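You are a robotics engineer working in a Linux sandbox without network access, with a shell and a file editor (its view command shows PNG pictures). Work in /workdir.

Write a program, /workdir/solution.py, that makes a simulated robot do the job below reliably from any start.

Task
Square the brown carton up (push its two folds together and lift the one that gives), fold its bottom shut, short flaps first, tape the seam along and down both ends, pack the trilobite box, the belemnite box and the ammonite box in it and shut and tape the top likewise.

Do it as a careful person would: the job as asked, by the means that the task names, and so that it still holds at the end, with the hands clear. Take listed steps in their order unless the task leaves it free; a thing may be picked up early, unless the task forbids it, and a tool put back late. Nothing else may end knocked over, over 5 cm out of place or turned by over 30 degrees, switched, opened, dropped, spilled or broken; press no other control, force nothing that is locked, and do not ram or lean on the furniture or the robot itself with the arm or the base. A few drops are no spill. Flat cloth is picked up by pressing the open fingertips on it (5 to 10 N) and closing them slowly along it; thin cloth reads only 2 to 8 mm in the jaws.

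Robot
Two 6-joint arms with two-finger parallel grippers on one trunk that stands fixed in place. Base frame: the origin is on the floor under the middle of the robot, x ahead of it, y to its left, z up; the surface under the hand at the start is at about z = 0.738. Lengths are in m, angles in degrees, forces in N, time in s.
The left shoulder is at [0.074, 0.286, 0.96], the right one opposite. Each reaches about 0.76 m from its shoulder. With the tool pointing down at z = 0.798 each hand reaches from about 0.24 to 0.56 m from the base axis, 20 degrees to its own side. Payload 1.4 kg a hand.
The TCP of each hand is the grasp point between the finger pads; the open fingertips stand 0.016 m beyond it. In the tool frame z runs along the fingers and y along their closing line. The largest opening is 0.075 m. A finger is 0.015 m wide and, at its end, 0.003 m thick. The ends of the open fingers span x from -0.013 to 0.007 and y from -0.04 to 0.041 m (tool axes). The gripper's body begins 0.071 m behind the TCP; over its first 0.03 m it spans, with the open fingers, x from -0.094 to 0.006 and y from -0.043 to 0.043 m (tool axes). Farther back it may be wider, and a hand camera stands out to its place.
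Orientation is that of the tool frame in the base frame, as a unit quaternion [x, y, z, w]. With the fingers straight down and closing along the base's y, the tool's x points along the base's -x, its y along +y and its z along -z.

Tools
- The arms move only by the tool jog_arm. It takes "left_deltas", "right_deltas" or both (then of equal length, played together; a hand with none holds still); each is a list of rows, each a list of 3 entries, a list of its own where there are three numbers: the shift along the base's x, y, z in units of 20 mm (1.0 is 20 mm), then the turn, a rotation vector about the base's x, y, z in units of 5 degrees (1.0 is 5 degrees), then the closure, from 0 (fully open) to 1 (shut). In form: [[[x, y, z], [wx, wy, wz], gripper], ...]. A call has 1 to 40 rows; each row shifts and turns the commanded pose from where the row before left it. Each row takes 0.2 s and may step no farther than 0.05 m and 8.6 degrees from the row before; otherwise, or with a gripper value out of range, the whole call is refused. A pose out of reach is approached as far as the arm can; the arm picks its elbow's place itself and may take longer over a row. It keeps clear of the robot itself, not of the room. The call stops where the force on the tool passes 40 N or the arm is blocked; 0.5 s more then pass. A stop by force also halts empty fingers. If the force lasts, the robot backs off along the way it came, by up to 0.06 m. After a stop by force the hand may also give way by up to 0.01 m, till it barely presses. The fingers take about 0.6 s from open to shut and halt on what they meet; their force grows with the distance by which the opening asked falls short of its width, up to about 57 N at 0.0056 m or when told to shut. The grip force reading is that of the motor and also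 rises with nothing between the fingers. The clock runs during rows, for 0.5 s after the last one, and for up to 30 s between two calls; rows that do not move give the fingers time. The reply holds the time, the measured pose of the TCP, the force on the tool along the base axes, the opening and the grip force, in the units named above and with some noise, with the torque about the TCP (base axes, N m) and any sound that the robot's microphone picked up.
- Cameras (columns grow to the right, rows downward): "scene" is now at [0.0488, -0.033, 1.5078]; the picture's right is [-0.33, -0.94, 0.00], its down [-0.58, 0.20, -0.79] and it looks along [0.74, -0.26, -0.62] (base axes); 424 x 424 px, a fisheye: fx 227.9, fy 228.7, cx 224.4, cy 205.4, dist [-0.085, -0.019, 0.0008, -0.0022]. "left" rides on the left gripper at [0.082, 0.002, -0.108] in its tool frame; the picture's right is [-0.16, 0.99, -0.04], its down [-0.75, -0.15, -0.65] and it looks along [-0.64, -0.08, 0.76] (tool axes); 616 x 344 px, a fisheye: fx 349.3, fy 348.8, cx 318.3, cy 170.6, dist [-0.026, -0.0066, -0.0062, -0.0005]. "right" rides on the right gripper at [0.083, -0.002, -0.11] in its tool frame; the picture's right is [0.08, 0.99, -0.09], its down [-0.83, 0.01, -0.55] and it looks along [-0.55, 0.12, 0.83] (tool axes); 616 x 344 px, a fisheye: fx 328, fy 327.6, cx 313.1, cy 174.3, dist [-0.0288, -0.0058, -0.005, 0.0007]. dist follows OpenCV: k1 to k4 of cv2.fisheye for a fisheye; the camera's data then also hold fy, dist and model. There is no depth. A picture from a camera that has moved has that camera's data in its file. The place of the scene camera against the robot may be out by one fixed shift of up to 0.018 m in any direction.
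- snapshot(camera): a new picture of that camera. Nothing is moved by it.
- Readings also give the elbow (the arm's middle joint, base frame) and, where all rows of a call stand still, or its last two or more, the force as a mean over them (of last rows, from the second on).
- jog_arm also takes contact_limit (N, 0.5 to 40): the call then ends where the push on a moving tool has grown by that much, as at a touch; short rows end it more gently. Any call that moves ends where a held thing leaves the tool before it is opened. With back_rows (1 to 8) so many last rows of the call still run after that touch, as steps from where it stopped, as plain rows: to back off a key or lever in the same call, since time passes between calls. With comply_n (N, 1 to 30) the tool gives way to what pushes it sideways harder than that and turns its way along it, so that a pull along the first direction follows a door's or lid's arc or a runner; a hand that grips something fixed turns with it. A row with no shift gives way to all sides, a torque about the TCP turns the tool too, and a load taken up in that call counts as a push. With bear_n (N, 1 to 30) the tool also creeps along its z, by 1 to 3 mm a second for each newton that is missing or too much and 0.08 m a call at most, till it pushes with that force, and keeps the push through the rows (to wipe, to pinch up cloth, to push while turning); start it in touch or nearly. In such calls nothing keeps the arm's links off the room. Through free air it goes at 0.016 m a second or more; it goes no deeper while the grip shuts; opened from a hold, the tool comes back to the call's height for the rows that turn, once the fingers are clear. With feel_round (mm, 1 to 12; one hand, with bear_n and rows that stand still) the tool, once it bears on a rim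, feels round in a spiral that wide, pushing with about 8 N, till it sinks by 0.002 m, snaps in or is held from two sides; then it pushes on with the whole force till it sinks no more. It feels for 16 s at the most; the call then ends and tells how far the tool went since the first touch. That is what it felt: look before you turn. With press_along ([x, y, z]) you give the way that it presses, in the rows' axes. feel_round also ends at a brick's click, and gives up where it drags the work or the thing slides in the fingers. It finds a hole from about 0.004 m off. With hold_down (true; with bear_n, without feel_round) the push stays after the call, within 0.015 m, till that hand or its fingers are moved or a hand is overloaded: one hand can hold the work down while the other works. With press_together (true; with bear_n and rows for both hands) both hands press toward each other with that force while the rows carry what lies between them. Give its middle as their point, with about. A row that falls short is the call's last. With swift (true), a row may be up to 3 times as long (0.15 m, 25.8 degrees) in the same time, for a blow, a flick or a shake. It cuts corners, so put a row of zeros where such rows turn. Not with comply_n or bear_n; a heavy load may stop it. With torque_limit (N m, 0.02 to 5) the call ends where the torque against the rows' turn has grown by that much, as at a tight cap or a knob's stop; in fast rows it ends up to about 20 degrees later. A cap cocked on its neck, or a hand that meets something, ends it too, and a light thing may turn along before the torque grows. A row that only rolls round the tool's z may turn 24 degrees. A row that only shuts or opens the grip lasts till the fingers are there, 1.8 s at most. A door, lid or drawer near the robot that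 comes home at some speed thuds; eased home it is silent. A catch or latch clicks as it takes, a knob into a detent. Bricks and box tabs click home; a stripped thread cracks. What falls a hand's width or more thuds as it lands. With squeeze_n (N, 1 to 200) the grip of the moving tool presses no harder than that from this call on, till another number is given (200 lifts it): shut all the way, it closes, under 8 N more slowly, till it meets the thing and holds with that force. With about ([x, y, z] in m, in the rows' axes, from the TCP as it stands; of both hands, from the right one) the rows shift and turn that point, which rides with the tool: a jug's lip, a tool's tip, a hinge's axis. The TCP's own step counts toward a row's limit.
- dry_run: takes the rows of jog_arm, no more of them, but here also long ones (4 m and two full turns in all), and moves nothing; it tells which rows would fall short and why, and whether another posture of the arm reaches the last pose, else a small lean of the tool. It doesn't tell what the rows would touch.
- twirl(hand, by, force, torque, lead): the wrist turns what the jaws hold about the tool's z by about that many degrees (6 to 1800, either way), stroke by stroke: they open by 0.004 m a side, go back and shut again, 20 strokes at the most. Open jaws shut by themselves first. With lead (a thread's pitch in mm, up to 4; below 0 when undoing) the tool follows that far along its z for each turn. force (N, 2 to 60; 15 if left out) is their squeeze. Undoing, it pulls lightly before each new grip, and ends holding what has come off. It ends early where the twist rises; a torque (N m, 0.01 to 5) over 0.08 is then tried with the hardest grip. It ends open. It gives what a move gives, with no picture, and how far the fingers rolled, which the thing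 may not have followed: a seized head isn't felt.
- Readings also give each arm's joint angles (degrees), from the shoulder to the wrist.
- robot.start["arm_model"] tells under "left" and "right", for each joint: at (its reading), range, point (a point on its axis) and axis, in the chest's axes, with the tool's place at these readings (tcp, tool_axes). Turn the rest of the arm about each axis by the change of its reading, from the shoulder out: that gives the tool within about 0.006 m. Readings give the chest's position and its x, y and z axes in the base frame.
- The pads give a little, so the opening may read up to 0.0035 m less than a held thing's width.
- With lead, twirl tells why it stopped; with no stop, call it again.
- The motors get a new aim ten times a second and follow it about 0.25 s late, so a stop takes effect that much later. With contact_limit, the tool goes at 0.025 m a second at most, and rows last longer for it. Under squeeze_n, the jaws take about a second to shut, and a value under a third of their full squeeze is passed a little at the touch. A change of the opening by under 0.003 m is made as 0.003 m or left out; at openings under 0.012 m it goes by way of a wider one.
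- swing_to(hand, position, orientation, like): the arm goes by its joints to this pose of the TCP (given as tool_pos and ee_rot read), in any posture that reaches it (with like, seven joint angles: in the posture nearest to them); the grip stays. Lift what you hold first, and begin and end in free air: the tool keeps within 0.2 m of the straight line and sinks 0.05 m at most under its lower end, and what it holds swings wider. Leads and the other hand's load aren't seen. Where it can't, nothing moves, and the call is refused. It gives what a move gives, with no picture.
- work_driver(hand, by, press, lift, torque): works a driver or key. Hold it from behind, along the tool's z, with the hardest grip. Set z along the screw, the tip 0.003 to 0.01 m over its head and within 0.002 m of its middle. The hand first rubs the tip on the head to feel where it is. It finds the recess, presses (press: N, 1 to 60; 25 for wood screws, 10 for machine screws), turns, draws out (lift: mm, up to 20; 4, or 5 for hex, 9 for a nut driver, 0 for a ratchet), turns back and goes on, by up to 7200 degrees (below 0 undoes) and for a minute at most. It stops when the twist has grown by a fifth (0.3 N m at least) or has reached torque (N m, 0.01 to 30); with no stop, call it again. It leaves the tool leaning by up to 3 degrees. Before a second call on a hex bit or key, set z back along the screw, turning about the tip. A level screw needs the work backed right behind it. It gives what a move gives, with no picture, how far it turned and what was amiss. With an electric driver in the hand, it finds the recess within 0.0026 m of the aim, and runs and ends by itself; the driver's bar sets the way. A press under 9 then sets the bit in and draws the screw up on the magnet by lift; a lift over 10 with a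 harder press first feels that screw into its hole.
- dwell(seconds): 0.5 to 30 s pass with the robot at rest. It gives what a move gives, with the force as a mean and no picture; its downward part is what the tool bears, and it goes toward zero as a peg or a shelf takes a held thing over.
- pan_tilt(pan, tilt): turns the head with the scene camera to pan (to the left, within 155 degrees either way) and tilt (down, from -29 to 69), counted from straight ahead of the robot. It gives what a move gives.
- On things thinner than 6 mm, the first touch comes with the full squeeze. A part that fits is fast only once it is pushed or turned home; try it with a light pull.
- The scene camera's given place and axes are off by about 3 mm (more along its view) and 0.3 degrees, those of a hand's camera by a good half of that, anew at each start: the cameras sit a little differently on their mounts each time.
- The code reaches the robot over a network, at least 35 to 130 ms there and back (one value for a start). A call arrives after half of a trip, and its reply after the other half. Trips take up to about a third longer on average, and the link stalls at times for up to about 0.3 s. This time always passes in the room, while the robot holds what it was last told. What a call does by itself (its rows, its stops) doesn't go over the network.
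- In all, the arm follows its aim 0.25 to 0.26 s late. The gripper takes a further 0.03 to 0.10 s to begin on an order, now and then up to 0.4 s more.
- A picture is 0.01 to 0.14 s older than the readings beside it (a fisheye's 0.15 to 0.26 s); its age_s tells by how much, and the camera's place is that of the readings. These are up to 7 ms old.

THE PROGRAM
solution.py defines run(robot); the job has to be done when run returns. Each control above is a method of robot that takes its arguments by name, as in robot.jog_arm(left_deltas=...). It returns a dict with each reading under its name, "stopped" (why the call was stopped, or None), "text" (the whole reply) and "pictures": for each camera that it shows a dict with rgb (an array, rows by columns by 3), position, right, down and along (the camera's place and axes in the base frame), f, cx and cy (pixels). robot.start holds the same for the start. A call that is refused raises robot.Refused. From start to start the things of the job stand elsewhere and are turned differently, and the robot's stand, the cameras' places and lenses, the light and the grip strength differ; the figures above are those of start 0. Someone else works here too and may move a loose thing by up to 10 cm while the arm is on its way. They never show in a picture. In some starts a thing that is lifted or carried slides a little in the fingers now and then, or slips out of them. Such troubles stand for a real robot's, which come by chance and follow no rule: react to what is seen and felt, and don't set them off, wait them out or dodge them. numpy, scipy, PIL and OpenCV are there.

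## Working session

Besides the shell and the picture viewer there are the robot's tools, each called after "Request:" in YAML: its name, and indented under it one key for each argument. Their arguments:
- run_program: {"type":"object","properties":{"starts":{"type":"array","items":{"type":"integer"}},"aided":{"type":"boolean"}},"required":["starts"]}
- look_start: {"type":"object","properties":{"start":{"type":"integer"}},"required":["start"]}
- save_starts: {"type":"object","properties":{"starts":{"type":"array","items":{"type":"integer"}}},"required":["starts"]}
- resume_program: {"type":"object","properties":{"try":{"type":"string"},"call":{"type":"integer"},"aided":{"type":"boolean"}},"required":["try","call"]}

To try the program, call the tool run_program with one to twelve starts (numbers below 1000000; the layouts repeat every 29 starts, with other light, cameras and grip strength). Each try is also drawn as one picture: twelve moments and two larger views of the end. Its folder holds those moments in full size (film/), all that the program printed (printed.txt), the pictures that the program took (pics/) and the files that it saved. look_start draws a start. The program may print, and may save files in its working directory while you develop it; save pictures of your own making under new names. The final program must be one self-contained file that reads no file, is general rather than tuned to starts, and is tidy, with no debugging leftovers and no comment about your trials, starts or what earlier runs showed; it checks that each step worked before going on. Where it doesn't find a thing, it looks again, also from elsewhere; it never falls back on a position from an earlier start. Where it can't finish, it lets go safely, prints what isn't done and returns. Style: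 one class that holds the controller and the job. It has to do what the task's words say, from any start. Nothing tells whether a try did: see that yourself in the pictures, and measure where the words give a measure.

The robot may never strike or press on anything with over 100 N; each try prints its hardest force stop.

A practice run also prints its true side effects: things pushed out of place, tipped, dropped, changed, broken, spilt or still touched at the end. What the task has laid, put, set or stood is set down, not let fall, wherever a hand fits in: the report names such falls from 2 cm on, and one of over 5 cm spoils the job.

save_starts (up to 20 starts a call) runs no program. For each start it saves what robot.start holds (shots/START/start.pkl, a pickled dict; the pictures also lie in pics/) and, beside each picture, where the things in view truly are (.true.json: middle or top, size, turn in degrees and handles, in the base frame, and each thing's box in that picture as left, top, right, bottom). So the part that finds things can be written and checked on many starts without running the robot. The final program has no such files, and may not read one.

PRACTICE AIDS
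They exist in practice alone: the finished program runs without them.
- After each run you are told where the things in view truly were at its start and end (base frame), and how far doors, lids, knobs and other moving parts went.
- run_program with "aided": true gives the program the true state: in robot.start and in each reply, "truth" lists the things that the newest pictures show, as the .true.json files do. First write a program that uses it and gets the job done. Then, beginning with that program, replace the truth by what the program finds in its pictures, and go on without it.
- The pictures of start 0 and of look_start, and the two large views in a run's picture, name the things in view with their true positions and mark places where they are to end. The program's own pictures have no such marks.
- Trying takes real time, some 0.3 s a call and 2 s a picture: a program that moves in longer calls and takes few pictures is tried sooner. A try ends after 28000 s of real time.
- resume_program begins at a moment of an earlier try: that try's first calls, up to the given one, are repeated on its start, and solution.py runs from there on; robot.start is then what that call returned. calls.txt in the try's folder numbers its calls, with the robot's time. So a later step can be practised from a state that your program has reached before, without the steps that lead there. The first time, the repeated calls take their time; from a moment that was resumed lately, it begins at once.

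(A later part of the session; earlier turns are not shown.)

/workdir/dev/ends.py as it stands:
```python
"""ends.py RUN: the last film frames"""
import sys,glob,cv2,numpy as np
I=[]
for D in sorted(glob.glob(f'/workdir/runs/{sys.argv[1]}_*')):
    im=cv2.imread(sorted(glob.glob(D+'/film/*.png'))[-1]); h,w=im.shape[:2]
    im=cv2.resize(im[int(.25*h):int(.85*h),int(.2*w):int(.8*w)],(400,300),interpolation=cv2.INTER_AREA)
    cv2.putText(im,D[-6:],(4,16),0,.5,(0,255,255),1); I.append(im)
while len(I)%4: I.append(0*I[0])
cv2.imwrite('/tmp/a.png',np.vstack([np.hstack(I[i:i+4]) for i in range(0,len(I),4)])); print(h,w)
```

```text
truly, at the end (base frame, m): brown carton middle [0.5, -0.204, 0.793], turned -81.0 degrees; ammonite box middle [0.445, -0.216, 0.767], turned -169.0 degrees; red tape gun middle [0.33, -0.547, 0.774], turned 15.0 degrees; brown carton right top flap middle [0.439, -0.284, 0.835], turned to 90.0 degrees (shut 90.0, open 0.0); brown carton back top flap middle [0.394, -0.227, 0.838], turned to 90.3 degrees (shut 90.0, open 0.0); brown carton right wall middle [0.446, -0.319, 0.793], turned to 87.5 degrees (shut 90.0, open 0.0); brown carton back wall middle [0.359, -0.233, 0.793], turned to 92.5 degrees (shut 90.0, open 0.0); brown carton front top flap middle [0.465, -0.21, 0.838], turned to 90.3 degrees (shut 90.0, open 0.0); brown carton left top flap middle [0.42, -0.153, 0.835], turned to 90.0 degrees (shut 90.0, open 0.0); brown carton left wall middle [0.413, -0.118, 0.793], turned to 87.5 degrees (shut 90.0, open 0.0)
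truly, parts that move: brown carton left wall turns from 90 (shut) to 0 (open) degrees: 2 at the start, 2 to 135 on the way, 87.5 at the end; brown carton left bottom flap turns from 90 (shut) to 0 (open) degrees: 0 at the start, 0 to 110.7 on the way, 89.7 at the end; brown carton front bottom flap turns from 90 (shut) to 0 (open) degrees: 0 at the start, 0 to 90.4 on the way, 90 at the end; brown carton back wall turns from 90 (shut) to 0 (open) degrees: 178 at the start, 45 to 178 on the way, 92.5 at the end; brown carton left top flap turns from 90 (shut) to 0 (open) degrees: 0 at the start, 0 to 113.1 on the way, 90 at the end; brown carton front top flap turns from 90 (shut) to 0 (open) degrees: 0 at the start, -3.6 to 90.4 on the way, 90.3 at the end; brown carton back bottom flap turns from 90 (shut) to 0 (open) degrees: 0 at the start, -6.3 to 90.4 on the way, 90 at the end; brown carton back top flap turns from 90 (shut) to 0 (open) degrees: 0 at the start, -11.5 to 90.4 on the way, 90.3 at the end

start 500067: the program ran to its end; ended at 1340 s after 704 calls; force stops 0; side effects: none; picture: runs/133_start500067/film.png
truly, at the start (base frame, m): brown carton middle [0.386, -0.104, 0.735], turned -110.0 degrees; trilobite box middle [0.505, 0.149, 0.76], turned 149.0 degrees; brown carton inside top [0.348, -0.091, 0.807], turned -110.0 degrees; belemnite box middle [0.593, 0.187, 0.76], turned -56.0 degrees; ammonite box middle [0.415, 0.118, 0.76], turned -57.0 degrees; brown carton left bottom flap middle [0.323, -0.05, 0.741], turned to 0.0 degrees (shut 90.0, open 0.0); brown carton front bottom flap middle [0.309, -0.077, 0.735], turned to 0.0 degrees (shut 90.0, open 0.0); brown carton left wall middle [0.396, -0.076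, 0.741], turned to 2.0 degrees (shut 90.0, open 0.0); brown carton back bottom flap middle [0.262, -0.209, 0.744], turned to 0.0 degrees (shut 90.0, open 0.0); brown carton back wall middle [0.339, -0.236, 0.744], turned to 178.0 degrees (shut 90.0, open 0.0); brown carton left top flap middle [0.469, -0.102, 0.741], turned to 0.0 degrees (shut 90.0, open 0.0); brown carton front top flap middle [0.462, -0.132, 0.735], turned to 0.0 degrees (shut 90.0, open 0.0); brown carton back top flap middle [0.415, -0.264, 0.744], turned to 0.0 degrees (shut 90.0, open 0.0); loan board middle [0.505, 0.149, 0.739], turned 108.0 degrees
truly, at the end (base frame, m): brown carton middle [0.531, -0.192, 0.781], turned -85.0 degrees; ammonite box middle [0.479, -0.198, 0.756], turned 5.0 degrees; brown carton right top flap middle [0.464, -0.266, 0.822], turned to 90.0 degrees (shut 90.0, open 0.0); red tape gun middle [0.453, -0.519, 0.762], turned 10.0 degrees; brown carton right wall middle [0.468, -0.301, 0.781], turned to 87.9 degrees (shut 90.0, open 0.0); brown carton back top flap middle [0.424, -0.205, 0.826], turned to 90.3 degrees (shut 90.0, open 0.0); brown carton back wall middle [0.388, -0.208, 0.781], turned to 92.1 degrees (shut 90.0, open 0.0); brown carton front top flap middle [0.495, -0.195, 0.826], turned to 90.3 degrees (shut 90.0, open 0.0); brown carton left top flap middle [0.455, -0.134, 0.822], turned to 90.0 degrees (shut 90.0, open 0.0)
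truly, parts that move: brown carton left bottom flap turns from 90 (shut) to 0 (open) degrees: 0 at the start, 0 to 108.8 on the way, 89.7 at the end; brown carton front bottom flap turns from 90 (shut) to 0 (open) degrees: 0 at the start, 0 to 90.4 on the way, 90 at the end; brown carton left wall turns from 90 (shut) to 0 (open) degrees: 2 at the start, 2 to 135 on the way, 87.9 at the end; brown carton back bottom flap turns from 90 (shut) to 0 (open) degrees: 0 at the start, -4.8 to 90.4 on the way, 90 at the end; brown carton back wall turns from 90 (shut) to 0 (open) degrees: 178 at the start, 45 to 178 on the way, 92.1 at the end; brown carton left top flap turns from 90 (shut) to 0 (open) degrees: 0 at the start, 0 to 107.2 on the way, 90 at the end; brown carton front top flap turns from 90 (shut) to 0 (open) degrees: 0 at the start, -2.4 to 90.4 on the way, 90.3 at the end; brown carton back top flap turns from 90 (shut) to 0 (open) degrees: 0 at the start, -7.2 to 90.4 on the way, 90.3 at the end

start 500068: the program ran to its end; ended at 1003 s after 568 calls; force stops 0; side effects: none; picture: runs/133_start500068/film.png
truly, at the start (base frame, m): brown carton middle [0.41, -0.29, 0.751], turned -88.0 degrees; trilobite box middle [0.61, -0.058, 0.775], turned -110.0 degrees; brown carton inside top [0.371, -0.291, 0.823], turned -88.0 degrees; belemnite box middle [0.546, 0.08, 0.775], turned 1.0 degrees; ammonite box middle [0.577, 0.014, 0.775], turned -153.0 degrees; brown carton left bottom flap middle [0.332, -0.263, 0.757], turned to 0.0 degrees (shut 90.0, open 0.0); brown carton front bottom flap middle [0.329, -0.293, 0.751], turned to 0.0 degrees (shut 90.0, open 0.0); brown carton left wall middle [0.409, -0.26, 0.757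], turned to 2.0 degrees (shut 90.0, open 0.0); brown carton left top flap middle [0.487, -0.257, 0.757], turned to 0.0 degrees (shut 90.0, open 0.0); brown carton front top flap middle [0.492, -0.287, 0.751], turned to 0.0 degrees (shut 90.0, open 0.0); brown carton back bottom flap middle [0.334, -0.433, 0.76], turned to 0.0 degrees (shut 90.0, open 0.0); brown carton back wall middle [0.415, -0.43, 0.76], turned to 178.0 degrees (shut 90.0, open 0.0); brown carton back top flap middle [0.496, -0.427, 0.76], turned to 0.0 degrees (shut 90.0, open 0.0); loan board middle [0.577, 0.014, 0.756], turned 28.0 degrees
truly, at the end (base frame, m): brown carton middle [0.526, -0.186, 0.797], turned -79.0 degrees; ammonite box middle [0.469, -0.2, 0.77], turned 13.0 degrees; brown carton right top flap middle [0.467, -0.267, 0.838], turned to 90.0 degrees (shut 90.0, open 0.0); brown carton back top flap middle [0.421, -0.212, 0.842], turned to 90.3 degrees (shut 90.0, open 0.0); brown carton right wall middle [0.475, -0.302, 0.797], turned to 87.5 degrees (shut 90.0, open 0.0); brown carton back wall middle [0.386, -0.219, 0.797], turned to 92.5 degrees (shut 90.0, open 0.0); red tape gun middle [0.443, -0.617, 0.778], turned 3.0 degrees; brown carton front top flap middle [0.491, -0.192, 0.842], turned to 90.3 degrees (shut 90.0, open 0.0); brown carton left top flap middle [0.444, -0.137, 0.838], turned to 90.0 degrees (shut 90.0, open 0.0); brown carton left wall middle [0.436, -0.102, 0.797], turned to 87.5 degrees (shut 90.0, open 0.0)
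truly, parts that move: brown carton left bottom flap turns from 90 (shut) to 0 (open) degrees: 0 at the start, 0 to 111.9 on the way, 89.7 at the end; brown carton front bottom flap turns from 90 (shut) to 0 (open) degrees: 0 at the start, 0 to 90.4 on the way, 90 at the end; brown carton left wall turns from 90 (shut) to 0 (open) degrees: 2 at the start, 2 to 135 on the way, 87.5 at the end; brown carton left top flap turns from 90 (shut) to 0 (open) degrees: 0 at the start, 0 to 108.6 on the way, 90 at the end; brown carton front top flap turns from 90 (shut) to 0 (open) degrees: 0 at the start, -4.4 to 90.4 on the way, 90.3 at the end; brown carton back bottom flap turns from 90 (shut) to 0 (open) degrees: 0 at the start, -10.1 to 90.4 on the way, 90 at the end; brown carton back wall turns from 90 (shut) to 0 (open) degrees: 178 at the start, 45 to 178 on the way, 92.5 at the end; brown carton back top flap turns from 90 (shut) to 0 (open) degrees: 0 at the start, -6.5 to 90.4 on the way, 90.3 at the end

start 500069: the program ran to its end; ended at 1053 s after 610 calls; force stops 0; side effects: none; picture: runs/133_start500069/film.png
truly, at the start (base frame, m): brown carton middle [0.497, -0.268, 0.749], turned -67.0 degrees; trilobite box middle [0.589, -0.002, 0.773], turned 7.0 degrees; brown carton inside top [0.461, -0.283, 0.821], turned -67.0 degrees; belemnite box middle [0.587, -0.079, 0.773], turned -4.0 degrees; ammonite box middle [0.586, 0.095, 0.773], turned 169.0 degrees; brown carton left bottom flap middle [0.414, -0.27, 0.756], turned to 0.0 degrees (shut 90.0, open 0.0); brown carton front bottom flap middle [0.423, -0.3, 0.749], turned to 0.0 degrees (shut 90.0, open 0.0); brown carton left wall middle [0.486, -0.24, 0.756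], turned to 2.0 degrees (shut 90.0, open 0.0); brown carton back bottom flap middle [0.477, -0.428, 0.758], turned to 0.0 degrees (shut 90.0, open 0.0); brown carton left top flap middle [0.557, -0.21, 0.756], turned to 0.0 degrees (shut 90.0, open 0.0); brown carton front top flap middle [0.572, -0.236, 0.749], turned to 0.0 degrees (shut 90.0, open 0.0); brown carton back wall middle [0.552, -0.396, 0.758], turned to 178.0 degrees (shut 90.0, open 0.0); brown carton back top flap middle [0.627, -0.365, 0.758], turned to 0.0 degrees (shut 90.0, open 0.0)
truly, at the end (base frame, m): brown carton middle [0.532, -0.239, 0.795], turned -84.0 degrees; brown carton inside top [0.461, -0.247, 0.755], turned -84.0 degrees; ammonite box middle [0.476, -0.246, 0.768], turned 6.0 degrees; brown carton right top flap middle [0.468, -0.311, 0.837], turned to 90.0 degrees (shut 90.0, open 0.0); brown carton back top flap middle [0.424, -0.247, 0.841], turned to 90.3 degrees (shut 90.0, open 0.0); brown carton right wall middle [0.471, -0.346, 0.795], turned to 91.2 degrees (shut 90.0, open 0.0); brown carton back wall middle [0.389, -0.251, 0.795], turned to 88.8 degrees (shut 90.0, open 0.0); brown carton front top flap middle [0.497, -0.243, 0.841], turned to 90.3 degrees (shut 90.0, open 0.0); brown carton right bottom flap middle [0.468, -0.311, 0.753], turned to 89.7 degrees (shut 90.0, open 0.0); brown carton back bottom flap middle [0.424, -0.247, 0.749], turned to 90.0 degrees (shut 90.0, open 0.0); brown carton left top flap middle [0.453, -0.179, 0.837], turned to 90.0 degrees (shut 90.0, open 0.0); red tape gun middle [0.509, -0.639, 0.777], turned -7.0 degrees; brown carton left wall middle [0.45, -0.144, 0.795], turned to 91.2 degrees (shut 90.0, open 0.0)
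truly, parts that move: brown carton left bottom flap turns from 90 (shut) to 0 (open) degrees: 0 at the start, 0 to 127 on the way, 89.7 at the end; brown carton front bottom flap turns from 90 (shut) to 0 (open) degrees: 0 at the start, 0 to 90.4 on the way, 90 at the end; brown carton left wall turns from 90 (shut) to 0 (open) degrees: 2 at the start, 2 to 135 on the way, 91.2 at the end; brown carton back bottom flap turns from 90 (shut) to 0 (open) degrees: 0 at the start, -7.3 to 90.4 on the way, 90 at the end; brown carton left top flap turns from 90 (shut) to 0 (open) degrees: 0 at the start, 0 to 109 on the way, 90 at the end; brown carton front top flap turns from 90 (shut) to 0 (open) degrees: 0 at the start, -3.1 to 90.4 on the way, 90.3 at the end; brown carton back wall turns from 90 (shut) to 0 (open) degrees: 178 at the start, 45 to 178 on the way, 88.8 at the end; brown carton back top flap turns from 90 (shut) to 0 (open) degrees: 0 at the start, -7 to 90.4 on the way, 90.3 at the end

start 500070: the program ran to its end; ended at 1200 s after 664 calls; force stops 0; side effects: none; picture: runs/133_start500070/film.png
truly, at the start (base frame, m): brown carton middle [0.433, -0.101, 0.736], turned -107.0 degrees; trilobite box middle [0.517, 0.255, 0.761], turned -25.0 degrees; brown carton inside top [0.395, -0.089, 0.807], turned -107.0 degrees; belemnite box middle [0.493, 0.19, 0.761], turned 155.0 degrees; ammonite box middle [0.427, 0.114, 0.761], turned -37.0 degrees; brown carton front bottom flap middle [0.355, -0.077, 0.736], turned to 0.0 degrees (shut 90.0, open 0.0); brown carton left bottom flap middle [0.368, -0.05, 0.742], turned to 0.0 degrees (shut 90.0, open 0.0); brown carton back bottom flap middle [0.315, -0.211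, 0.745], turned to 0.0 degrees (shut 90.0, open 0.0); loan board middle [0.479, 0.193, 0.74], turned -29.0 degrees; brown carton left wall middle [0.442, -0.072, 0.742], turned to 2.0 degrees (shut 90.0, open 0.0); brown carton back wall middle [0.393, -0.235, 0.745], turned to 178.0 degrees (shut 90.0, open 0.0); brown carton left top flap middle [0.516, -0.094, 0.742], turned to 0.0 degrees (shut 90.0, open 0.0); brown carton front top flap middle [0.511, -0.124, 0.736], turned to 0.0 degrees (shut 90.0, open 0.0); brown carton back top flap middle [0.471, -0.258, 0.745], turned to 0.0 degrees (shut 90.0, open 0.0)
truly, at the end (base frame, m): brown carton middle [0.528, -0.187, 0.781], turned -83.0 degrees; ammonite box middle [0.473, -0.199, 0.756], turned -172.0 degrees; red tape gun middle [0.399, -0.519, 0.763], turned 1.0 degrees; brown carton right top flap middle [0.464, -0.264, 0.823], turned to 90.0 degrees (shut 90.0, open 0.0); brown carton right wall middle [0.469, -0.299, 0.781], turned to 88.5 degrees (shut 90.0, open 0.0); brown carton back top flap middle [0.422, -0.204, 0.827], turned to 90.3 degrees (shut 90.0, open 0.0); brown carton back wall middle [0.386, -0.208, 0.781], turned to 91.5 degrees (shut 90.0, open 0.0); brown carton front top flap middle [0.493, -0.192, 0.827], turned to 90.3 degrees (shut 90.0, open 0.0); brown carton left top flap middle [0.45, -0.132, 0.823], turned to 90.0 degrees (shut 90.0, open 0.0); loan board middle [0.479, 0.193, 0.74], turned -29.0 degrees; brown carton front bottom flap middle [0.493, -0.192, 0.736], turned to 90.0 degrees (shut 90.0, open 0.0); brown carton left wall middle [0.445, -0.097, 0.781], turned to 88.5 degrees (shut 90.0, open 0.0)
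truly, parts that move: brown carton front bottom flap turns from 90 (shut) to 0 (open) degrees: 0 at the start, 0 to 90.4 on the way, 90 at the end; brown carton left bottom flap turns from 90 (shut) to 0 (open) degrees: 0 at the start, 0 to 112.5 on the way, 89.7 at the end; brown carton back bottom flap turns from 90 (shut) to 0 (open) degrees: 0 at the start, -4.3 to 90.4 on the way, 90 at the end; brown carton left wall turns from 90 (shut) to 0 (open) degrees: 2 at the start, 2 to 135 on the way, 88.5 at the end; brown carton back wall turns from 90 (shut) to 0 (open) degrees: 178 at the start, 45 to 178 on the way, 91.5 at the end; brown carton left top flap turns from 90 (shut) to 0 (open) degrees: 0 at the start, -0.8 to 110.3 on the way, 90 at the end; brown carton front top flap turns from 90 (shut) to 0 (open) degrees: 0 at the start, -3.8 to 90.4 on the way, 90.3 at the end; brown carton back top flap turns from 90 (shut) to 0 (open) degrees: 0 at the start, -1.7 to 90.4 on the way, 90.3 at the end

start 500071: the program ran to its end; ended at 1012 s after 567 calls; force stops 0; side effects: none; picture: runs/133_start500071/film.png
truly, at the start (base frame, m): brown carton middle [0.377, -0.115, 0.732], turned -84.0 degrees; trilobite box middle [0.298, 0.067, 0.756], turned 34.0 degrees; brown carton inside top [0.338, -0.12, 0.803], turned -84.0 degrees; belemnite box middle [0.371, 0.117, 0.756], turned -65.0 degrees; ammonite box middle [0.439, 0.177, 0.756], turned 133.0 degrees; brown carton left bottom flap middle [0.297, -0.094, 0.738], turned to 0.0 degrees (shut 90.0, open 0.0); brown carton front bottom flap middle [0.296, -0.124, 0.732], turned to 0.0 degrees (shut 90.0, open 0.0); brown carton left wall middle [0.374, -0.085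, 0.738], turned to 2.0 degrees (shut 90.0, open 0.0); brown carton left top flap middle [0.451, -0.077, 0.738], turned to 0.0 degrees (shut 90.0, open 0.0); brown carton front top flap middle [0.458, -0.107, 0.732], turned to 0.0 degrees (shut 90.0, open 0.0); brown carton back bottom flap middle [0.311, -0.263, 0.741], turned to 0.0 degrees (shut 90.0, open 0.0); brown carton back wall middle [0.392, -0.255, 0.741], turned to 178.0 degrees (shut 90.0, open 0.0); loan board middle [0.357, 0.12, 0.736], turned 123.0 degrees; brown carton back top flap middle [0.473, -0.246, 0.741], turned to 0.0 degrees (shut 90.0, open 0.0); carton leaflet middle [0.707, -0.127, 0.863], turned -80.0 degrees
truly, at the end (base frame, m): brown carton middle [0.527, -0.188, 0.777], turned -86.0 degrees; ammonite box middle [0.473, -0.196, 0.752], turned 5.0 degrees; brown carton right top flap middle [0.459, -0.262, 0.819], turned to 90.0 degrees (shut 90.0, open 0.0); brown carton right wall middle [0.463, -0.298, 0.777], turned to 87.5 degrees (shut 90.0, open 0.0); red tape gun middle [0.465, -0.501, 0.759], turned -15.0 degrees; brown carton back top flap middle [0.42, -0.202, 0.823], turned to 90.3 degrees (shut 90.0, open 0.0); brown carton back wall middle [0.384, -0.204, 0.777], turned to 92.5 degrees (shut 90.0, open 0.0); brown carton front top flap middle [0.492, -0.191, 0.823], turned to 90.3 degrees (shut 90.0, open 0.0); brown carton left top flap middle [0.452, -0.13, 0.819], turned to 90.0 degrees (shut 90.0, open 0.0); loan board middle [0.357, 0.121, 0.736], turned 123.0 degrees
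truly, parts that move: brown carton left bottom flap turns from 90 (shut) to 0 (open) degrees: 0 at the start, 0 to 112.3 on the way, 89.7 at the end; brown carton front bottom flap turns from 90 (shut) to 0 (open) degrees: 0 at the start, -0.9 to 90.4 on the way, 90 at the end; brown carton left wall turns from 90 (shut) to 0 (open) degrees: 2 at the start, 2 to 135 on the way, 87.5 at the end; brown carton left top flap turns from 90 (shut) to 0 (open) degrees: 0 at the start, 0 to 113.1 on the way, 90 at the end; brown carton front top flap turns from 90 (shut) to 0 (open) degrees: 0 at the start, -4.1 to 90.4 on the way, 90.3 at the end; brown carton back bottom flap turns from 90 (shut) to 0 (open) degrees: 0 at the start, -8.4 to 90.4 on the way, 90 at the end; brown carton back wall turns from 90 (shut) to 0 (open) degrees: 178 at the start, 45 to 178 on the way, 92.5 at the end; brown carton back top flap turns from 90 (shut) to 0 (open) degrees: 0 at the start, -7.3 to 90.4 on the way, 90.3 at the end
```

```bash
cd /workdir; dev/sum 133; for d in runs/133_*; do tail -n 2 $d/printed.txt | cut -c1-150; done | sort | uniq -c; python3 dev/ends.py 133
```

```text
133_start500060 L13 t995 [48 74 86 134 172 232 240 257 303 348 394 444 481 540 DONE] err  flanks=13 picks=6
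    177:seen mv34 q0.95 ; 491:seen mv26 q0.60 
133_start500061 L14 t1187 [48 81 93 141 182 242 250 268 313 397 441 491 603 665 DONE] err  flanks=13 picks=6 tape_enr:clu-10 drag_gur:clu-35
    187:seen mv41 q0.96 ; 192:seen mv66 q0.97 ; 500:grip_gun<take_gun STOP  row 7 (right hand): the held thing left the tool; the commanded ; 541:jaws<pick_up STOP  row 5 (right hand): the held thing left the tool; the commanded 
133_start500062 L15 t1022 [47 73 85 139 179 243 251 269 296 340 394 444 483 542 DONE] err  flanks=15 picks=6
    488:seen mv4 q0.57 
133_start500063 L16 t1174 [83 109 149 236 259 298 361 369 387 416 459 488 538 575 638 DONE] err  flanks=19 stands=13 3is_openF=1 longs=7 holds=9 picks=4 stand_ur:car-13 genexprr:sta-17 stand_ur:sta-9
    124:stand_up<<genexpr> reach; 126:stand_up<<genexpr> reach; 127:stand_up<<genexpr> reach; 130:seen mv100 q0.92 ; 197:hold_flaps<fold_flaps STOP  row 7 (left hand): the arm was blocked (hand on something outsid; 205:hold_flaps<fold_flaps STOP  row 7 (left hand): the arm was blocked (hand on something outsid; TROUBLE the long flaps can't be held shut; 590:seen mv32 q0.89 
133_start500064 L17 t961 [48 74 86 134 172 234 242 260 290 333 360 411 451 512 DONE] err  flanks=13 picks=4
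    177:seen mv37 q0.89 
133_start500065 L18 t1033 [48 83 95 143 183 241 249 266 310 354 403 453 492 553 DONE] err  flanks=14 picks=6
133_start500066 L19 t1019 [47 73 85 133 173 236 244 262 291 335 381 431 472 530 DONE] err  flanks=14 picks=5
    178:seen mv31 q0.97 ; 183:seen mv40 q0.97 ; 477:seen mv26 q0.91 
133_start500067 L20 t1340 [48 74 86 134 311 370 378 395 438 485 530 580 620 679 DONE] err  flanks=13 5lay_stripF=1 strips=5 picks=6 lay_gunr:clu-30
    tape32/-0.02; 182:travel<lay_strip STOP  row 5 (right hand): the held thing left the tool; the commanded ; 182:thud; 236:grip_gun<take_gun STOP  row 6 (right hand): the held thing left the tool; the commanded 
133_start500068 L21 t1003 [48 77 89 137 175 234 242 259 304 349 395 446 485 544 DONE] err  flanks=13 picks=6
    180:seen mv29 q0.97 ; 495:seen mv34 q0.92 
133_start500069 L22 t1053 [48 81 93 142 182 257 265 282 345 390 435 485 524 584 DONE] err  flanks=17 picks=8
    53:seen mv26 q0.98 ; 197:seen mv76 q0.97 ; 202:seen mv34 q0.98 ; 534:seen mv29 q0.48 
133_start500070 L23 t1200 [62 96 108 156 194 349 357 360 406 446 489 540 577 638 DONE] err  flanks=15 stands=1 strips=5 6lay_stripF=1 picks=6 lay_gunr:clu-30
    37:jaws<pick_up STOP  row 4 (right hand): the held thing left the tool; the commanded ; 67:seen mv26 q0.97 ; 199:seen mv40 q0.78 ; 204:seen mv51 q0.92 ; 224:grip_gun<take_gun STOP  row 38 (right hand): the held thing left the tool; the commanded; 224:thud; tape32/-0.04
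133_start500071 L24 t1012 [48 74 86 134 174 235 243 260 290 336 384 434 475 541 DONE] err  flanks=13 picks=5
    184:seen mv47 q0.83 
400 640
```

View /tmp/a.png

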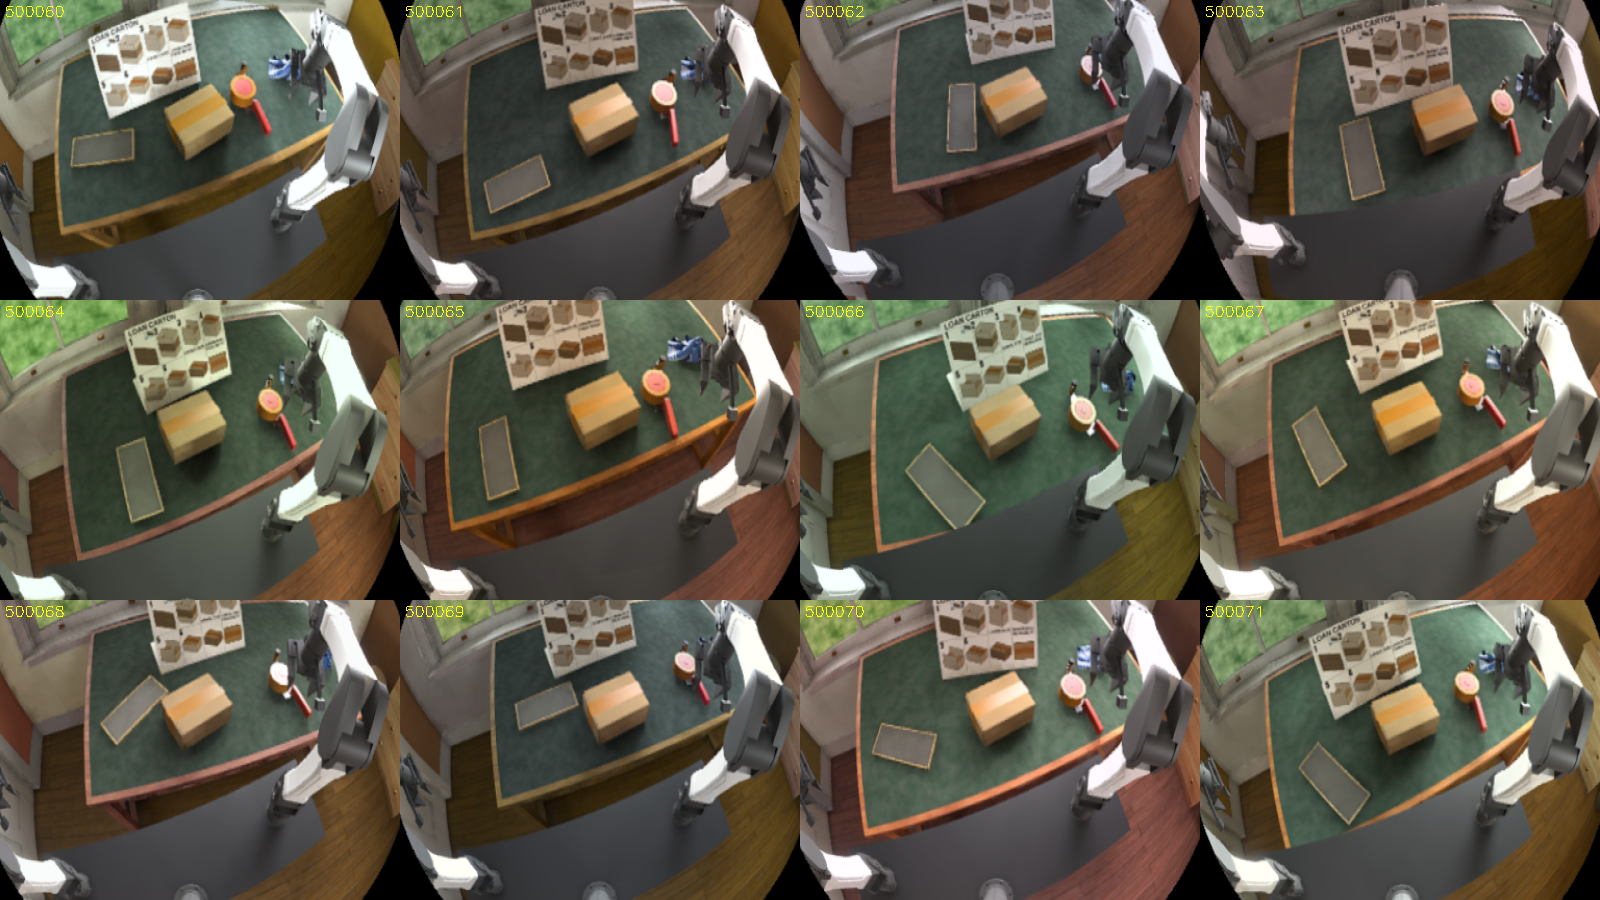

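```bash
cd /workdir && cat dev/lr; dev/lr 133_start500063 105 240 | cut -c1-170
```

```text
#!/bin/bash
# lr RUN from to : log lines of these calls
awk -v a=$2 -v b=$3 '/^[0-9]+ t/{n=$1} n>=a&&n<=b' $(ls -d /workdir/runs/*$1* | tail -n 1)/log.txt | sed -E "s/ w0//g; s/sweep<//; s/<(fold_flaps|lay_strip|shove|pack|square_up)//; s/ (ftf|btf|ltf|rtf)=-?[0-4]\b//g; s/ +/ /g; ${Q:-s/ q\[[^]]*\]//g}" | grep -vE "^ # [0-9]* (scene|left|right) *$|${4:-settle}" | cut -c1-${W:-180}
106 t204 overbend r [324,-311,870] e[1,-5,-7] F[0,0,1] 
107 t205 overbend r [322,-311,932] e[-1,-4,-5] 
 seen [359,-196] -17 moved 7 q0.98 
== 3 turning its bottom up call 109
! plan_stand (-0.147 left ([278,-109,884] z[0.17,-0.96,-0.23]x[0.88,0.25,-0.41]) [390,-240,734,10]) 1.2s
! plan_stand (0.218 left ([301,-167,884] z[-0.03,-0.98,-0.17]x[0.95,0.03,-0.3]) [390,-240,734,10]) 1.2s
! plan_stand (-0.145 right ([276,-225,884] z[0.61,-0.68,-0.41]x[-0.65,-0.72,0.23]) [390,-240,734,25]) 1.1s
! plan_stand (-0.36 right ([281,-294,884] z[0.27,0.91,-0.3]x[-0.86,0.37,0.36]) [390,-240,734,-5]) 1.0s
! plan_stand (0.284 right ([288,-316,884] z[0.53,0.79,-0.32]x[-0.8,0.59,0.12]) [390,-240,734,-5]) 1.0s
110 t216 travel<flank l [390,-72,797] e[-7,-1,-5] | r [319,-321,797] e[-2,0,-5] 
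 seen [359,-196] -17 moved 1 q0.98 
112 t219 hug l [391,-98,769] e[1,-1,5] F[-1,-4,-1] | r [324,-294,762] e[-5,1,-2] F[1,3,1] 
113 t222 hug l [284,-137,802] e[-1,-4,5] | r [436,-348,791] e[2,-1,-5] 
 seen [375,-228] 30 moved 20 sk-12 q0.95 
115 t225 travel<flank l [312,-114,803] e[3,2,2] | r [441,-341,801] e[0,-1,0] 
 seen [373,-225] 30 moved 3 sk-14 q0.95 
117 t228 hug l [316,-133,764] e[-4,4,1] F[2,-5,-1] | r [421,-316,753] e[-5,-1,-11] F[-2,2,2] 
118 t230 hug l [286,-138,801] e[1,-4,5] | r [437,-348,792] e[2,-1,-4] 
 seen [359,-238] 36 moved 3 sk-17 q0.93 
! plan_stand (0.324 right ([288,-315,878] z[0.51,0.8,-0.32]x[-0.81,0.57,0.12]) [390,-240,734,-5]) 0.9s
120 t236 travel<rest l [282,454,992] e[1,-1,2] 
121 t239 travel<stand_up r [258,-325,871] e[-5,6,-2] w41 NEAR {'r:carton': -13}
 seen [347,-232] 31 moved 15 q0.98 
 SWING 124 right None
124 t242 stand_up<<genexpr> r [252,-299,878] e[-3,-19,-6] w41 right hand out of reach,:row 5 (row 5: the arm would meet the robot's body; short by NEAR {'r:stand': -10}
125 t243 jaws<stand_up r [263,-288,872] e[0,0,-1] w23 NEAR {'r:stand': -12}
126 t244 stand_up<<genexpr> r [254,-298,883] e[-36,-40,-82] w9 right hand out of reach,:row 1 (row 1: the arm would meet the robot's body; short by NEAR {'r:stand': -8}
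127 t245 stand_up<<genexpr> r [256,-297,888] e[-186,-32,-64] w6 right hand out of reach,:row 1 (row 1: the arm would meet the robot's body; short by NEAR {'r:stand': -7}
128 t246 jaws<stand_up r [264,-288,876] e[-3,-1,-7] w30 NEAR {'r:stand': -9}
129 t246 stand_up<<genexpr> r [242,-311,871] e[-1,-7,-13] w30 NEAR {'r:stand': -17}
130 t250 travel<rest r [280,-457,982] e[-1,-2,-8] w30 NEAR {'r:stand': -2}
 seen [324,-210] -54 moved 100 sk-10 q0.92 
! is_open False 
 seen [352,-228] 29 moved 16 q0.98 
! plan_stand (-0.0527 right ([287,-322,884] z[0.64,0.74,-0.2]x[-0.75,0.66,0.07]) [390,-240,734,-5]) 1.0s
! plan_stand (0.187 left ([286,-146,884] z[-0.05,-0.97,-0.23]x[0.91,0.05,-0.41]) [390,-240,734,10]) 1.3s
! plan_stand (-0.529 right ([258,-223,884] z[0.61,-0.68,-0.41]x[-0.65,-0.72,0.23]) [390,-240,734,10]) 1.2s
! plan_stand (-0.255 right ([291,-322,884] z[0.55,0.73,-0.41]x[-0.71,0.66,0.23]) [390,-240,734,-5]) 1.1s
! plan_stand (0.37 right ([271,-331,884] z[0.53,0.79,-0.32]x[-0.8,0.59,0.12]) [390,-240,734,-5]) 1.0s
132 t259 travel<flank r [278,-459,982] e[-3,-4,-8] 
133 t263 travel<flank l [281,-112,795] e[-7,2,-6] | r [409,-345,790] e[-6,-3,-11] 
 seen [352,-228] 29 moved 0 q0.96 
135 t266 hug l [299,-137,766] e[-2,1,3] F[2,-5,-1] | r [397,-322,750] e[-6,-4,-14] F[1,3,3] 
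136 t269 hug l [284,-177,801] e[-1,-4,4] | r [431,-392,782] e[-4,-5,-14] 
 seen [351,-282] 33 moved 10 sk-17 q0.90 
! plan_stand (0.331 right ([308,-405,878] z[0.88,0.16,-0.44]x[-0.25,0.95,-0.16]) [390,-240,734,25]) 0.8s
138 t275 travel<rest l [283,455,992] e[2,0,2] 
139 t279 travel<stand_up r [277,-429,860] e[-8,1,-11] w41 
 seen [349,-280] 34 moved 3 sk-20 q0.98 
141 t280 stand_up<<genexpr> r [304,-406,866] e[-6,2,-10] w41 
142 t283 jaws<stand_up r [309,-410,871] e[-1,-1,-5] w12 
143 t286 stand_up<<genexpr> r [326,-373,957] e[-5,-1,-7] w3 
144 t292 stand_up<<genexpr> r [471,-290,966] e[-2,0,13] w3 
145 t293 jaws<stand_up r [468,-290,949] e[-5,0,-4] w30 
146 t295 stand_up<<genexpr> r [474,-297,982] e[-3,0,-8] w30 
147 t297 travel<rest r [276,-458,981] e[-5,-3,-9] w30 
 seen [386,-263] 25 moved 24 sk-16 q0.96 
! is_open True 
== 4 folding the bottom call 149
150 t299 travel<rest l [324,346,989] e[-1,-1,-1] 
! plan_short z[0.42,-0.41,-0.81]x[0.23,-0.81,0.53] 
151 t301 travel<press_short r [277,-459,981] e[-4,-4,-9] 
152 t306 travel<press_short r [437,-382,982] e[-4,-1,-13] 
 seen [386,-264] 25 moved 1 sk-16 q0.95 
154 t308 press_short r [424,-366,958] e[-6,-5,-12] 
155 t311 press_short r [421,-304,927] e[3,-14,10] F[-8,6,-7] 
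 seen [393,-260] 26 moved 8 sk-15 q0.94 
157 t313 press_short r [419,-306,869] e[-8,-5,-10] F[-9,5,-1] 
 seen [406,-250] 21 moved 18 q0.94 
159 t315 release_short r [430,-312,992] e[0,-2,-5] 
 seen [408,-250] 21 moved 2 q0.95 
161 t316 travel<rest l [324,347,989] e[-2,0,-1] 
! plan_short z[-0.12,0.55,-0.83]x[-0.32,0.77,0.56] 
162 t323 travel<press_short r [351,-135,983] e[-5,-5,-12] 
 seen [406,-249] 20 moved 3 q0.95 
164 t324 press_short r [357,-155,958] e[-6,-4,-12] 
165 t328 press_short r [379,-223,904] e[-5,-3,-13] F[2,-2,-2] 
 seen [408,-249] 20 moved 2 q0.94 
167 t329 press_short r [372,-209,868] e[-9,-2,-10] F[3,-1,-4] 
 seen [409,-249] 19 moved 1 q0.92 
! plan_long 10 
169 t334 travel<crease_long l [435,-112,953] e[-2,-2,-2] w41 
 seen [409,-249] 18 moved 1 q0.92 
171 t336 crease_long<shut_far l [452,-155,958] e[-2,-1,3] w41 
172 t338 jaws<crease_long l [452,-156,957] e[-1,-1,2] w3 
173 t342 bend_long<crease_long l [428,-159,948] e[13,8,7] F[-1,-1,-9] w8 
174 t343 shut_far r [387,-240,965] e[-2,-4,-9] 
175 t348 travel<shut_far r [449,-300,957] e[-4,-2,-22] 
 SWING 176 right None
177 t349 travel<shut_far r [451,-301,997] e[3,0,1] 
178 t350 travel<shut_far r [451,-298,977] e[-2,-1,-2] 
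179 t353 bend_long<shut_far l [401,-169,914] e[4,3,0] F[0,0,-6] w3 
180 t355 shut_far r [448,-301,909] e[-4,-4,-2] F[1,1,-6] 
181 t356 bend_long<shut_far l [404,-168,915] e[7,5,1] w3 
182 t357 jaws<shut_far l [404,-169,915] e[6,4,1] w13 
183 t359 shut_far l [384,-126,902] e[1,3,-10] w13 
184 t360 shut_far r [446,-303,893] e[-7,-5,-6] F[1,0,-9] 
 seen [424,-246] 23 moved 16 q0.95 
! plan_long 16 
186 t363 travel<crease_long l [308,-158,961] e[0,-3,6] w41 
 seen [424,-246] 23 moved 1 q0.93 
188 t365 crease_long l [325,-196,957] e[0,0,1] w41 
189 t368 jaws<crease_long l [324,-197,955] e[-2,0,-1] w3 
190 t372 bend_long<crease_long l [353,-186,945] e[-10,-5,4] F[1,1,-8] w7 
191 t374 bend_long l [368,-182,946] e[-13,-9,38] F[3,0,-10] w19 
192 t377 bend_long l [365,-183,951] e[6,-1,7] F[-1,1,-2] w4 
193 t378 jaws l [357,-185,948] e[-2,-3,4] F[0,2,-1] w20 
194 t379 fold_flaps<work l [343,-138,939] e[1,1,-5] w20 
195 t382 travel<hold_flaps l [384,-204,986] e[-3,-2,0] w45 
 seen [426,-250] 16 moved 11 q0.96 
197 t385 hold_flaps l [425,-197,941] e[16,0,23] F[2,-2,-6] w45 
 STOP row 7 (left hand): the arm was blocked (hand on something outside); the commanded pose is now the measured one 
 SWING 199 left None
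 SWING 200 right None
201 t390 hold_flaps r [440,-305,893] e[-13,-8,-6] F[2,1,-10] 
201 t390 hold_flaps l [423,-191,921] e[9,5,21] F[0,0,0] w45 
 note hold [0.013,0.002,0.027]
202 t391 hold_flaps l [419,-204,977] e[5,-8,7] w45 
203 t392 travel<hold_flaps l [389,-208,988] e[3,-5,2] w45 
 seen [425,-250] 15 moved 1 q0.96 
205 t394 hold_flaps l [422,-196,940] e[20,3,22] F[1,-2,-6] w45 
 STOP row 7 (left hand): the arm was blocked (hand on something outside); the commanded pose is now the measured one 
 SWING 207 left None
 SWING 208 right None
209 t399 hold_flaps r [440,-304,893] e[-13,-6,-6] F[1,1,-10] 
209 t399 hold_flaps l [418,-188,919] e[12,10,19] F[0,0,0] w45 
 note hold [0.009,0.006,0.025]
210 t400 hold_flaps l [404,-205,968] e[-2,-7,-3] w45 
211 t401 travel<hold_flaps l [377,-209,983] e[-4,-4,-3] w45 
 seen [425,-250] 17 moved 2 q0.96 
213 t403 hold_flaps l [387,-208,930] e[-7,-7,12] F[3,-1,-5] w46 
214 t405 hold_flaps l [369,-195,877] e[-30,5,-23] F[3,0,-19] w46 
 note hold [-0.038,0.013,-0.017]
215 t407 hold_flaps l [392,-208,973] e[-7,-8,2] w45 
216 t408 travel<hold_flaps l [399,-202,984] e[-3,-2,-2] w45 
 seen [434,-244] 15 moved 12 q0.96 
218 t411 hold_flaps l [401,-204,941] e[-26,-15,23] F[8,-3,-8] w46 
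219 t413 hold_flaps l [392,-195,886] e[-40,-7,-14] F[5,1,-17] w46 
 note hold [-0.029,0.003,-0.008]
220 t415 hold_flaps l [420,-191,957] e[-12,-4,-14] w46 
221 t416 travel<hold_flaps l [417,-195,981] e[-3,-4,-5] w45 
 seen [454,-238] 4 moved 25 q0.96 
223 t417 travel<hold_flaps l [454,-181,986] e[4,3,0] w45 
 seen [454,-239] 4 moved 1 q0.96 
225 t420 hold_flaps l [475,-171,910] e[9,12,-8] F[0,-1,-3] w46 
226 t422 hold_flaps l [471,-178,897] e[1,5,-3] F[0,-1,-13] w46 
 note hold [0.021,0.005,0.003]
227 t423 hold_flaps l [477,-187,1005] e[7,-5,34] w45 
TROUBLE the long flaps can't be held shut
228 t424 withdraw<work l [474,-184,1001] e[4,-1,30] w45 
229 t425 jaws<withdraw l [474,-184,1001] e[4,-1,30] w45 
230 t426 withdraw<work l [467,-151,1016] e[4,1,1] w45 
231 t430 travel<rest l [281,454,989] e[0,-1,-1] w45 
232 t432 withdraw<work r [452,-294,900] e[-1,4,0] 
233 t432 jaws<withdraw r [453,-292,904] e[0,6,4] w30 
234 t434 withdraw<work r [450,-322,954] e[5,-3,1] w30 
235 t437 travel<rest r [281,-455,991] e[0,0,1] w30 
 seen [453,-251] 2 moved 12 q0.94 
== 4 folding the bottom call 236
! plan_long 13 
237 t442 travel<crease_long l [410,-128,942] e[-4,-2,-2] w41 
 seen [453,-251] 2 moved 1 q0.94 
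239 t443 crease_long l [413,-172,947] e[-3,-1,3] w41 
240 t445 jaws<crease_long l [414,-173,945] e[-2,-1,1] 
```

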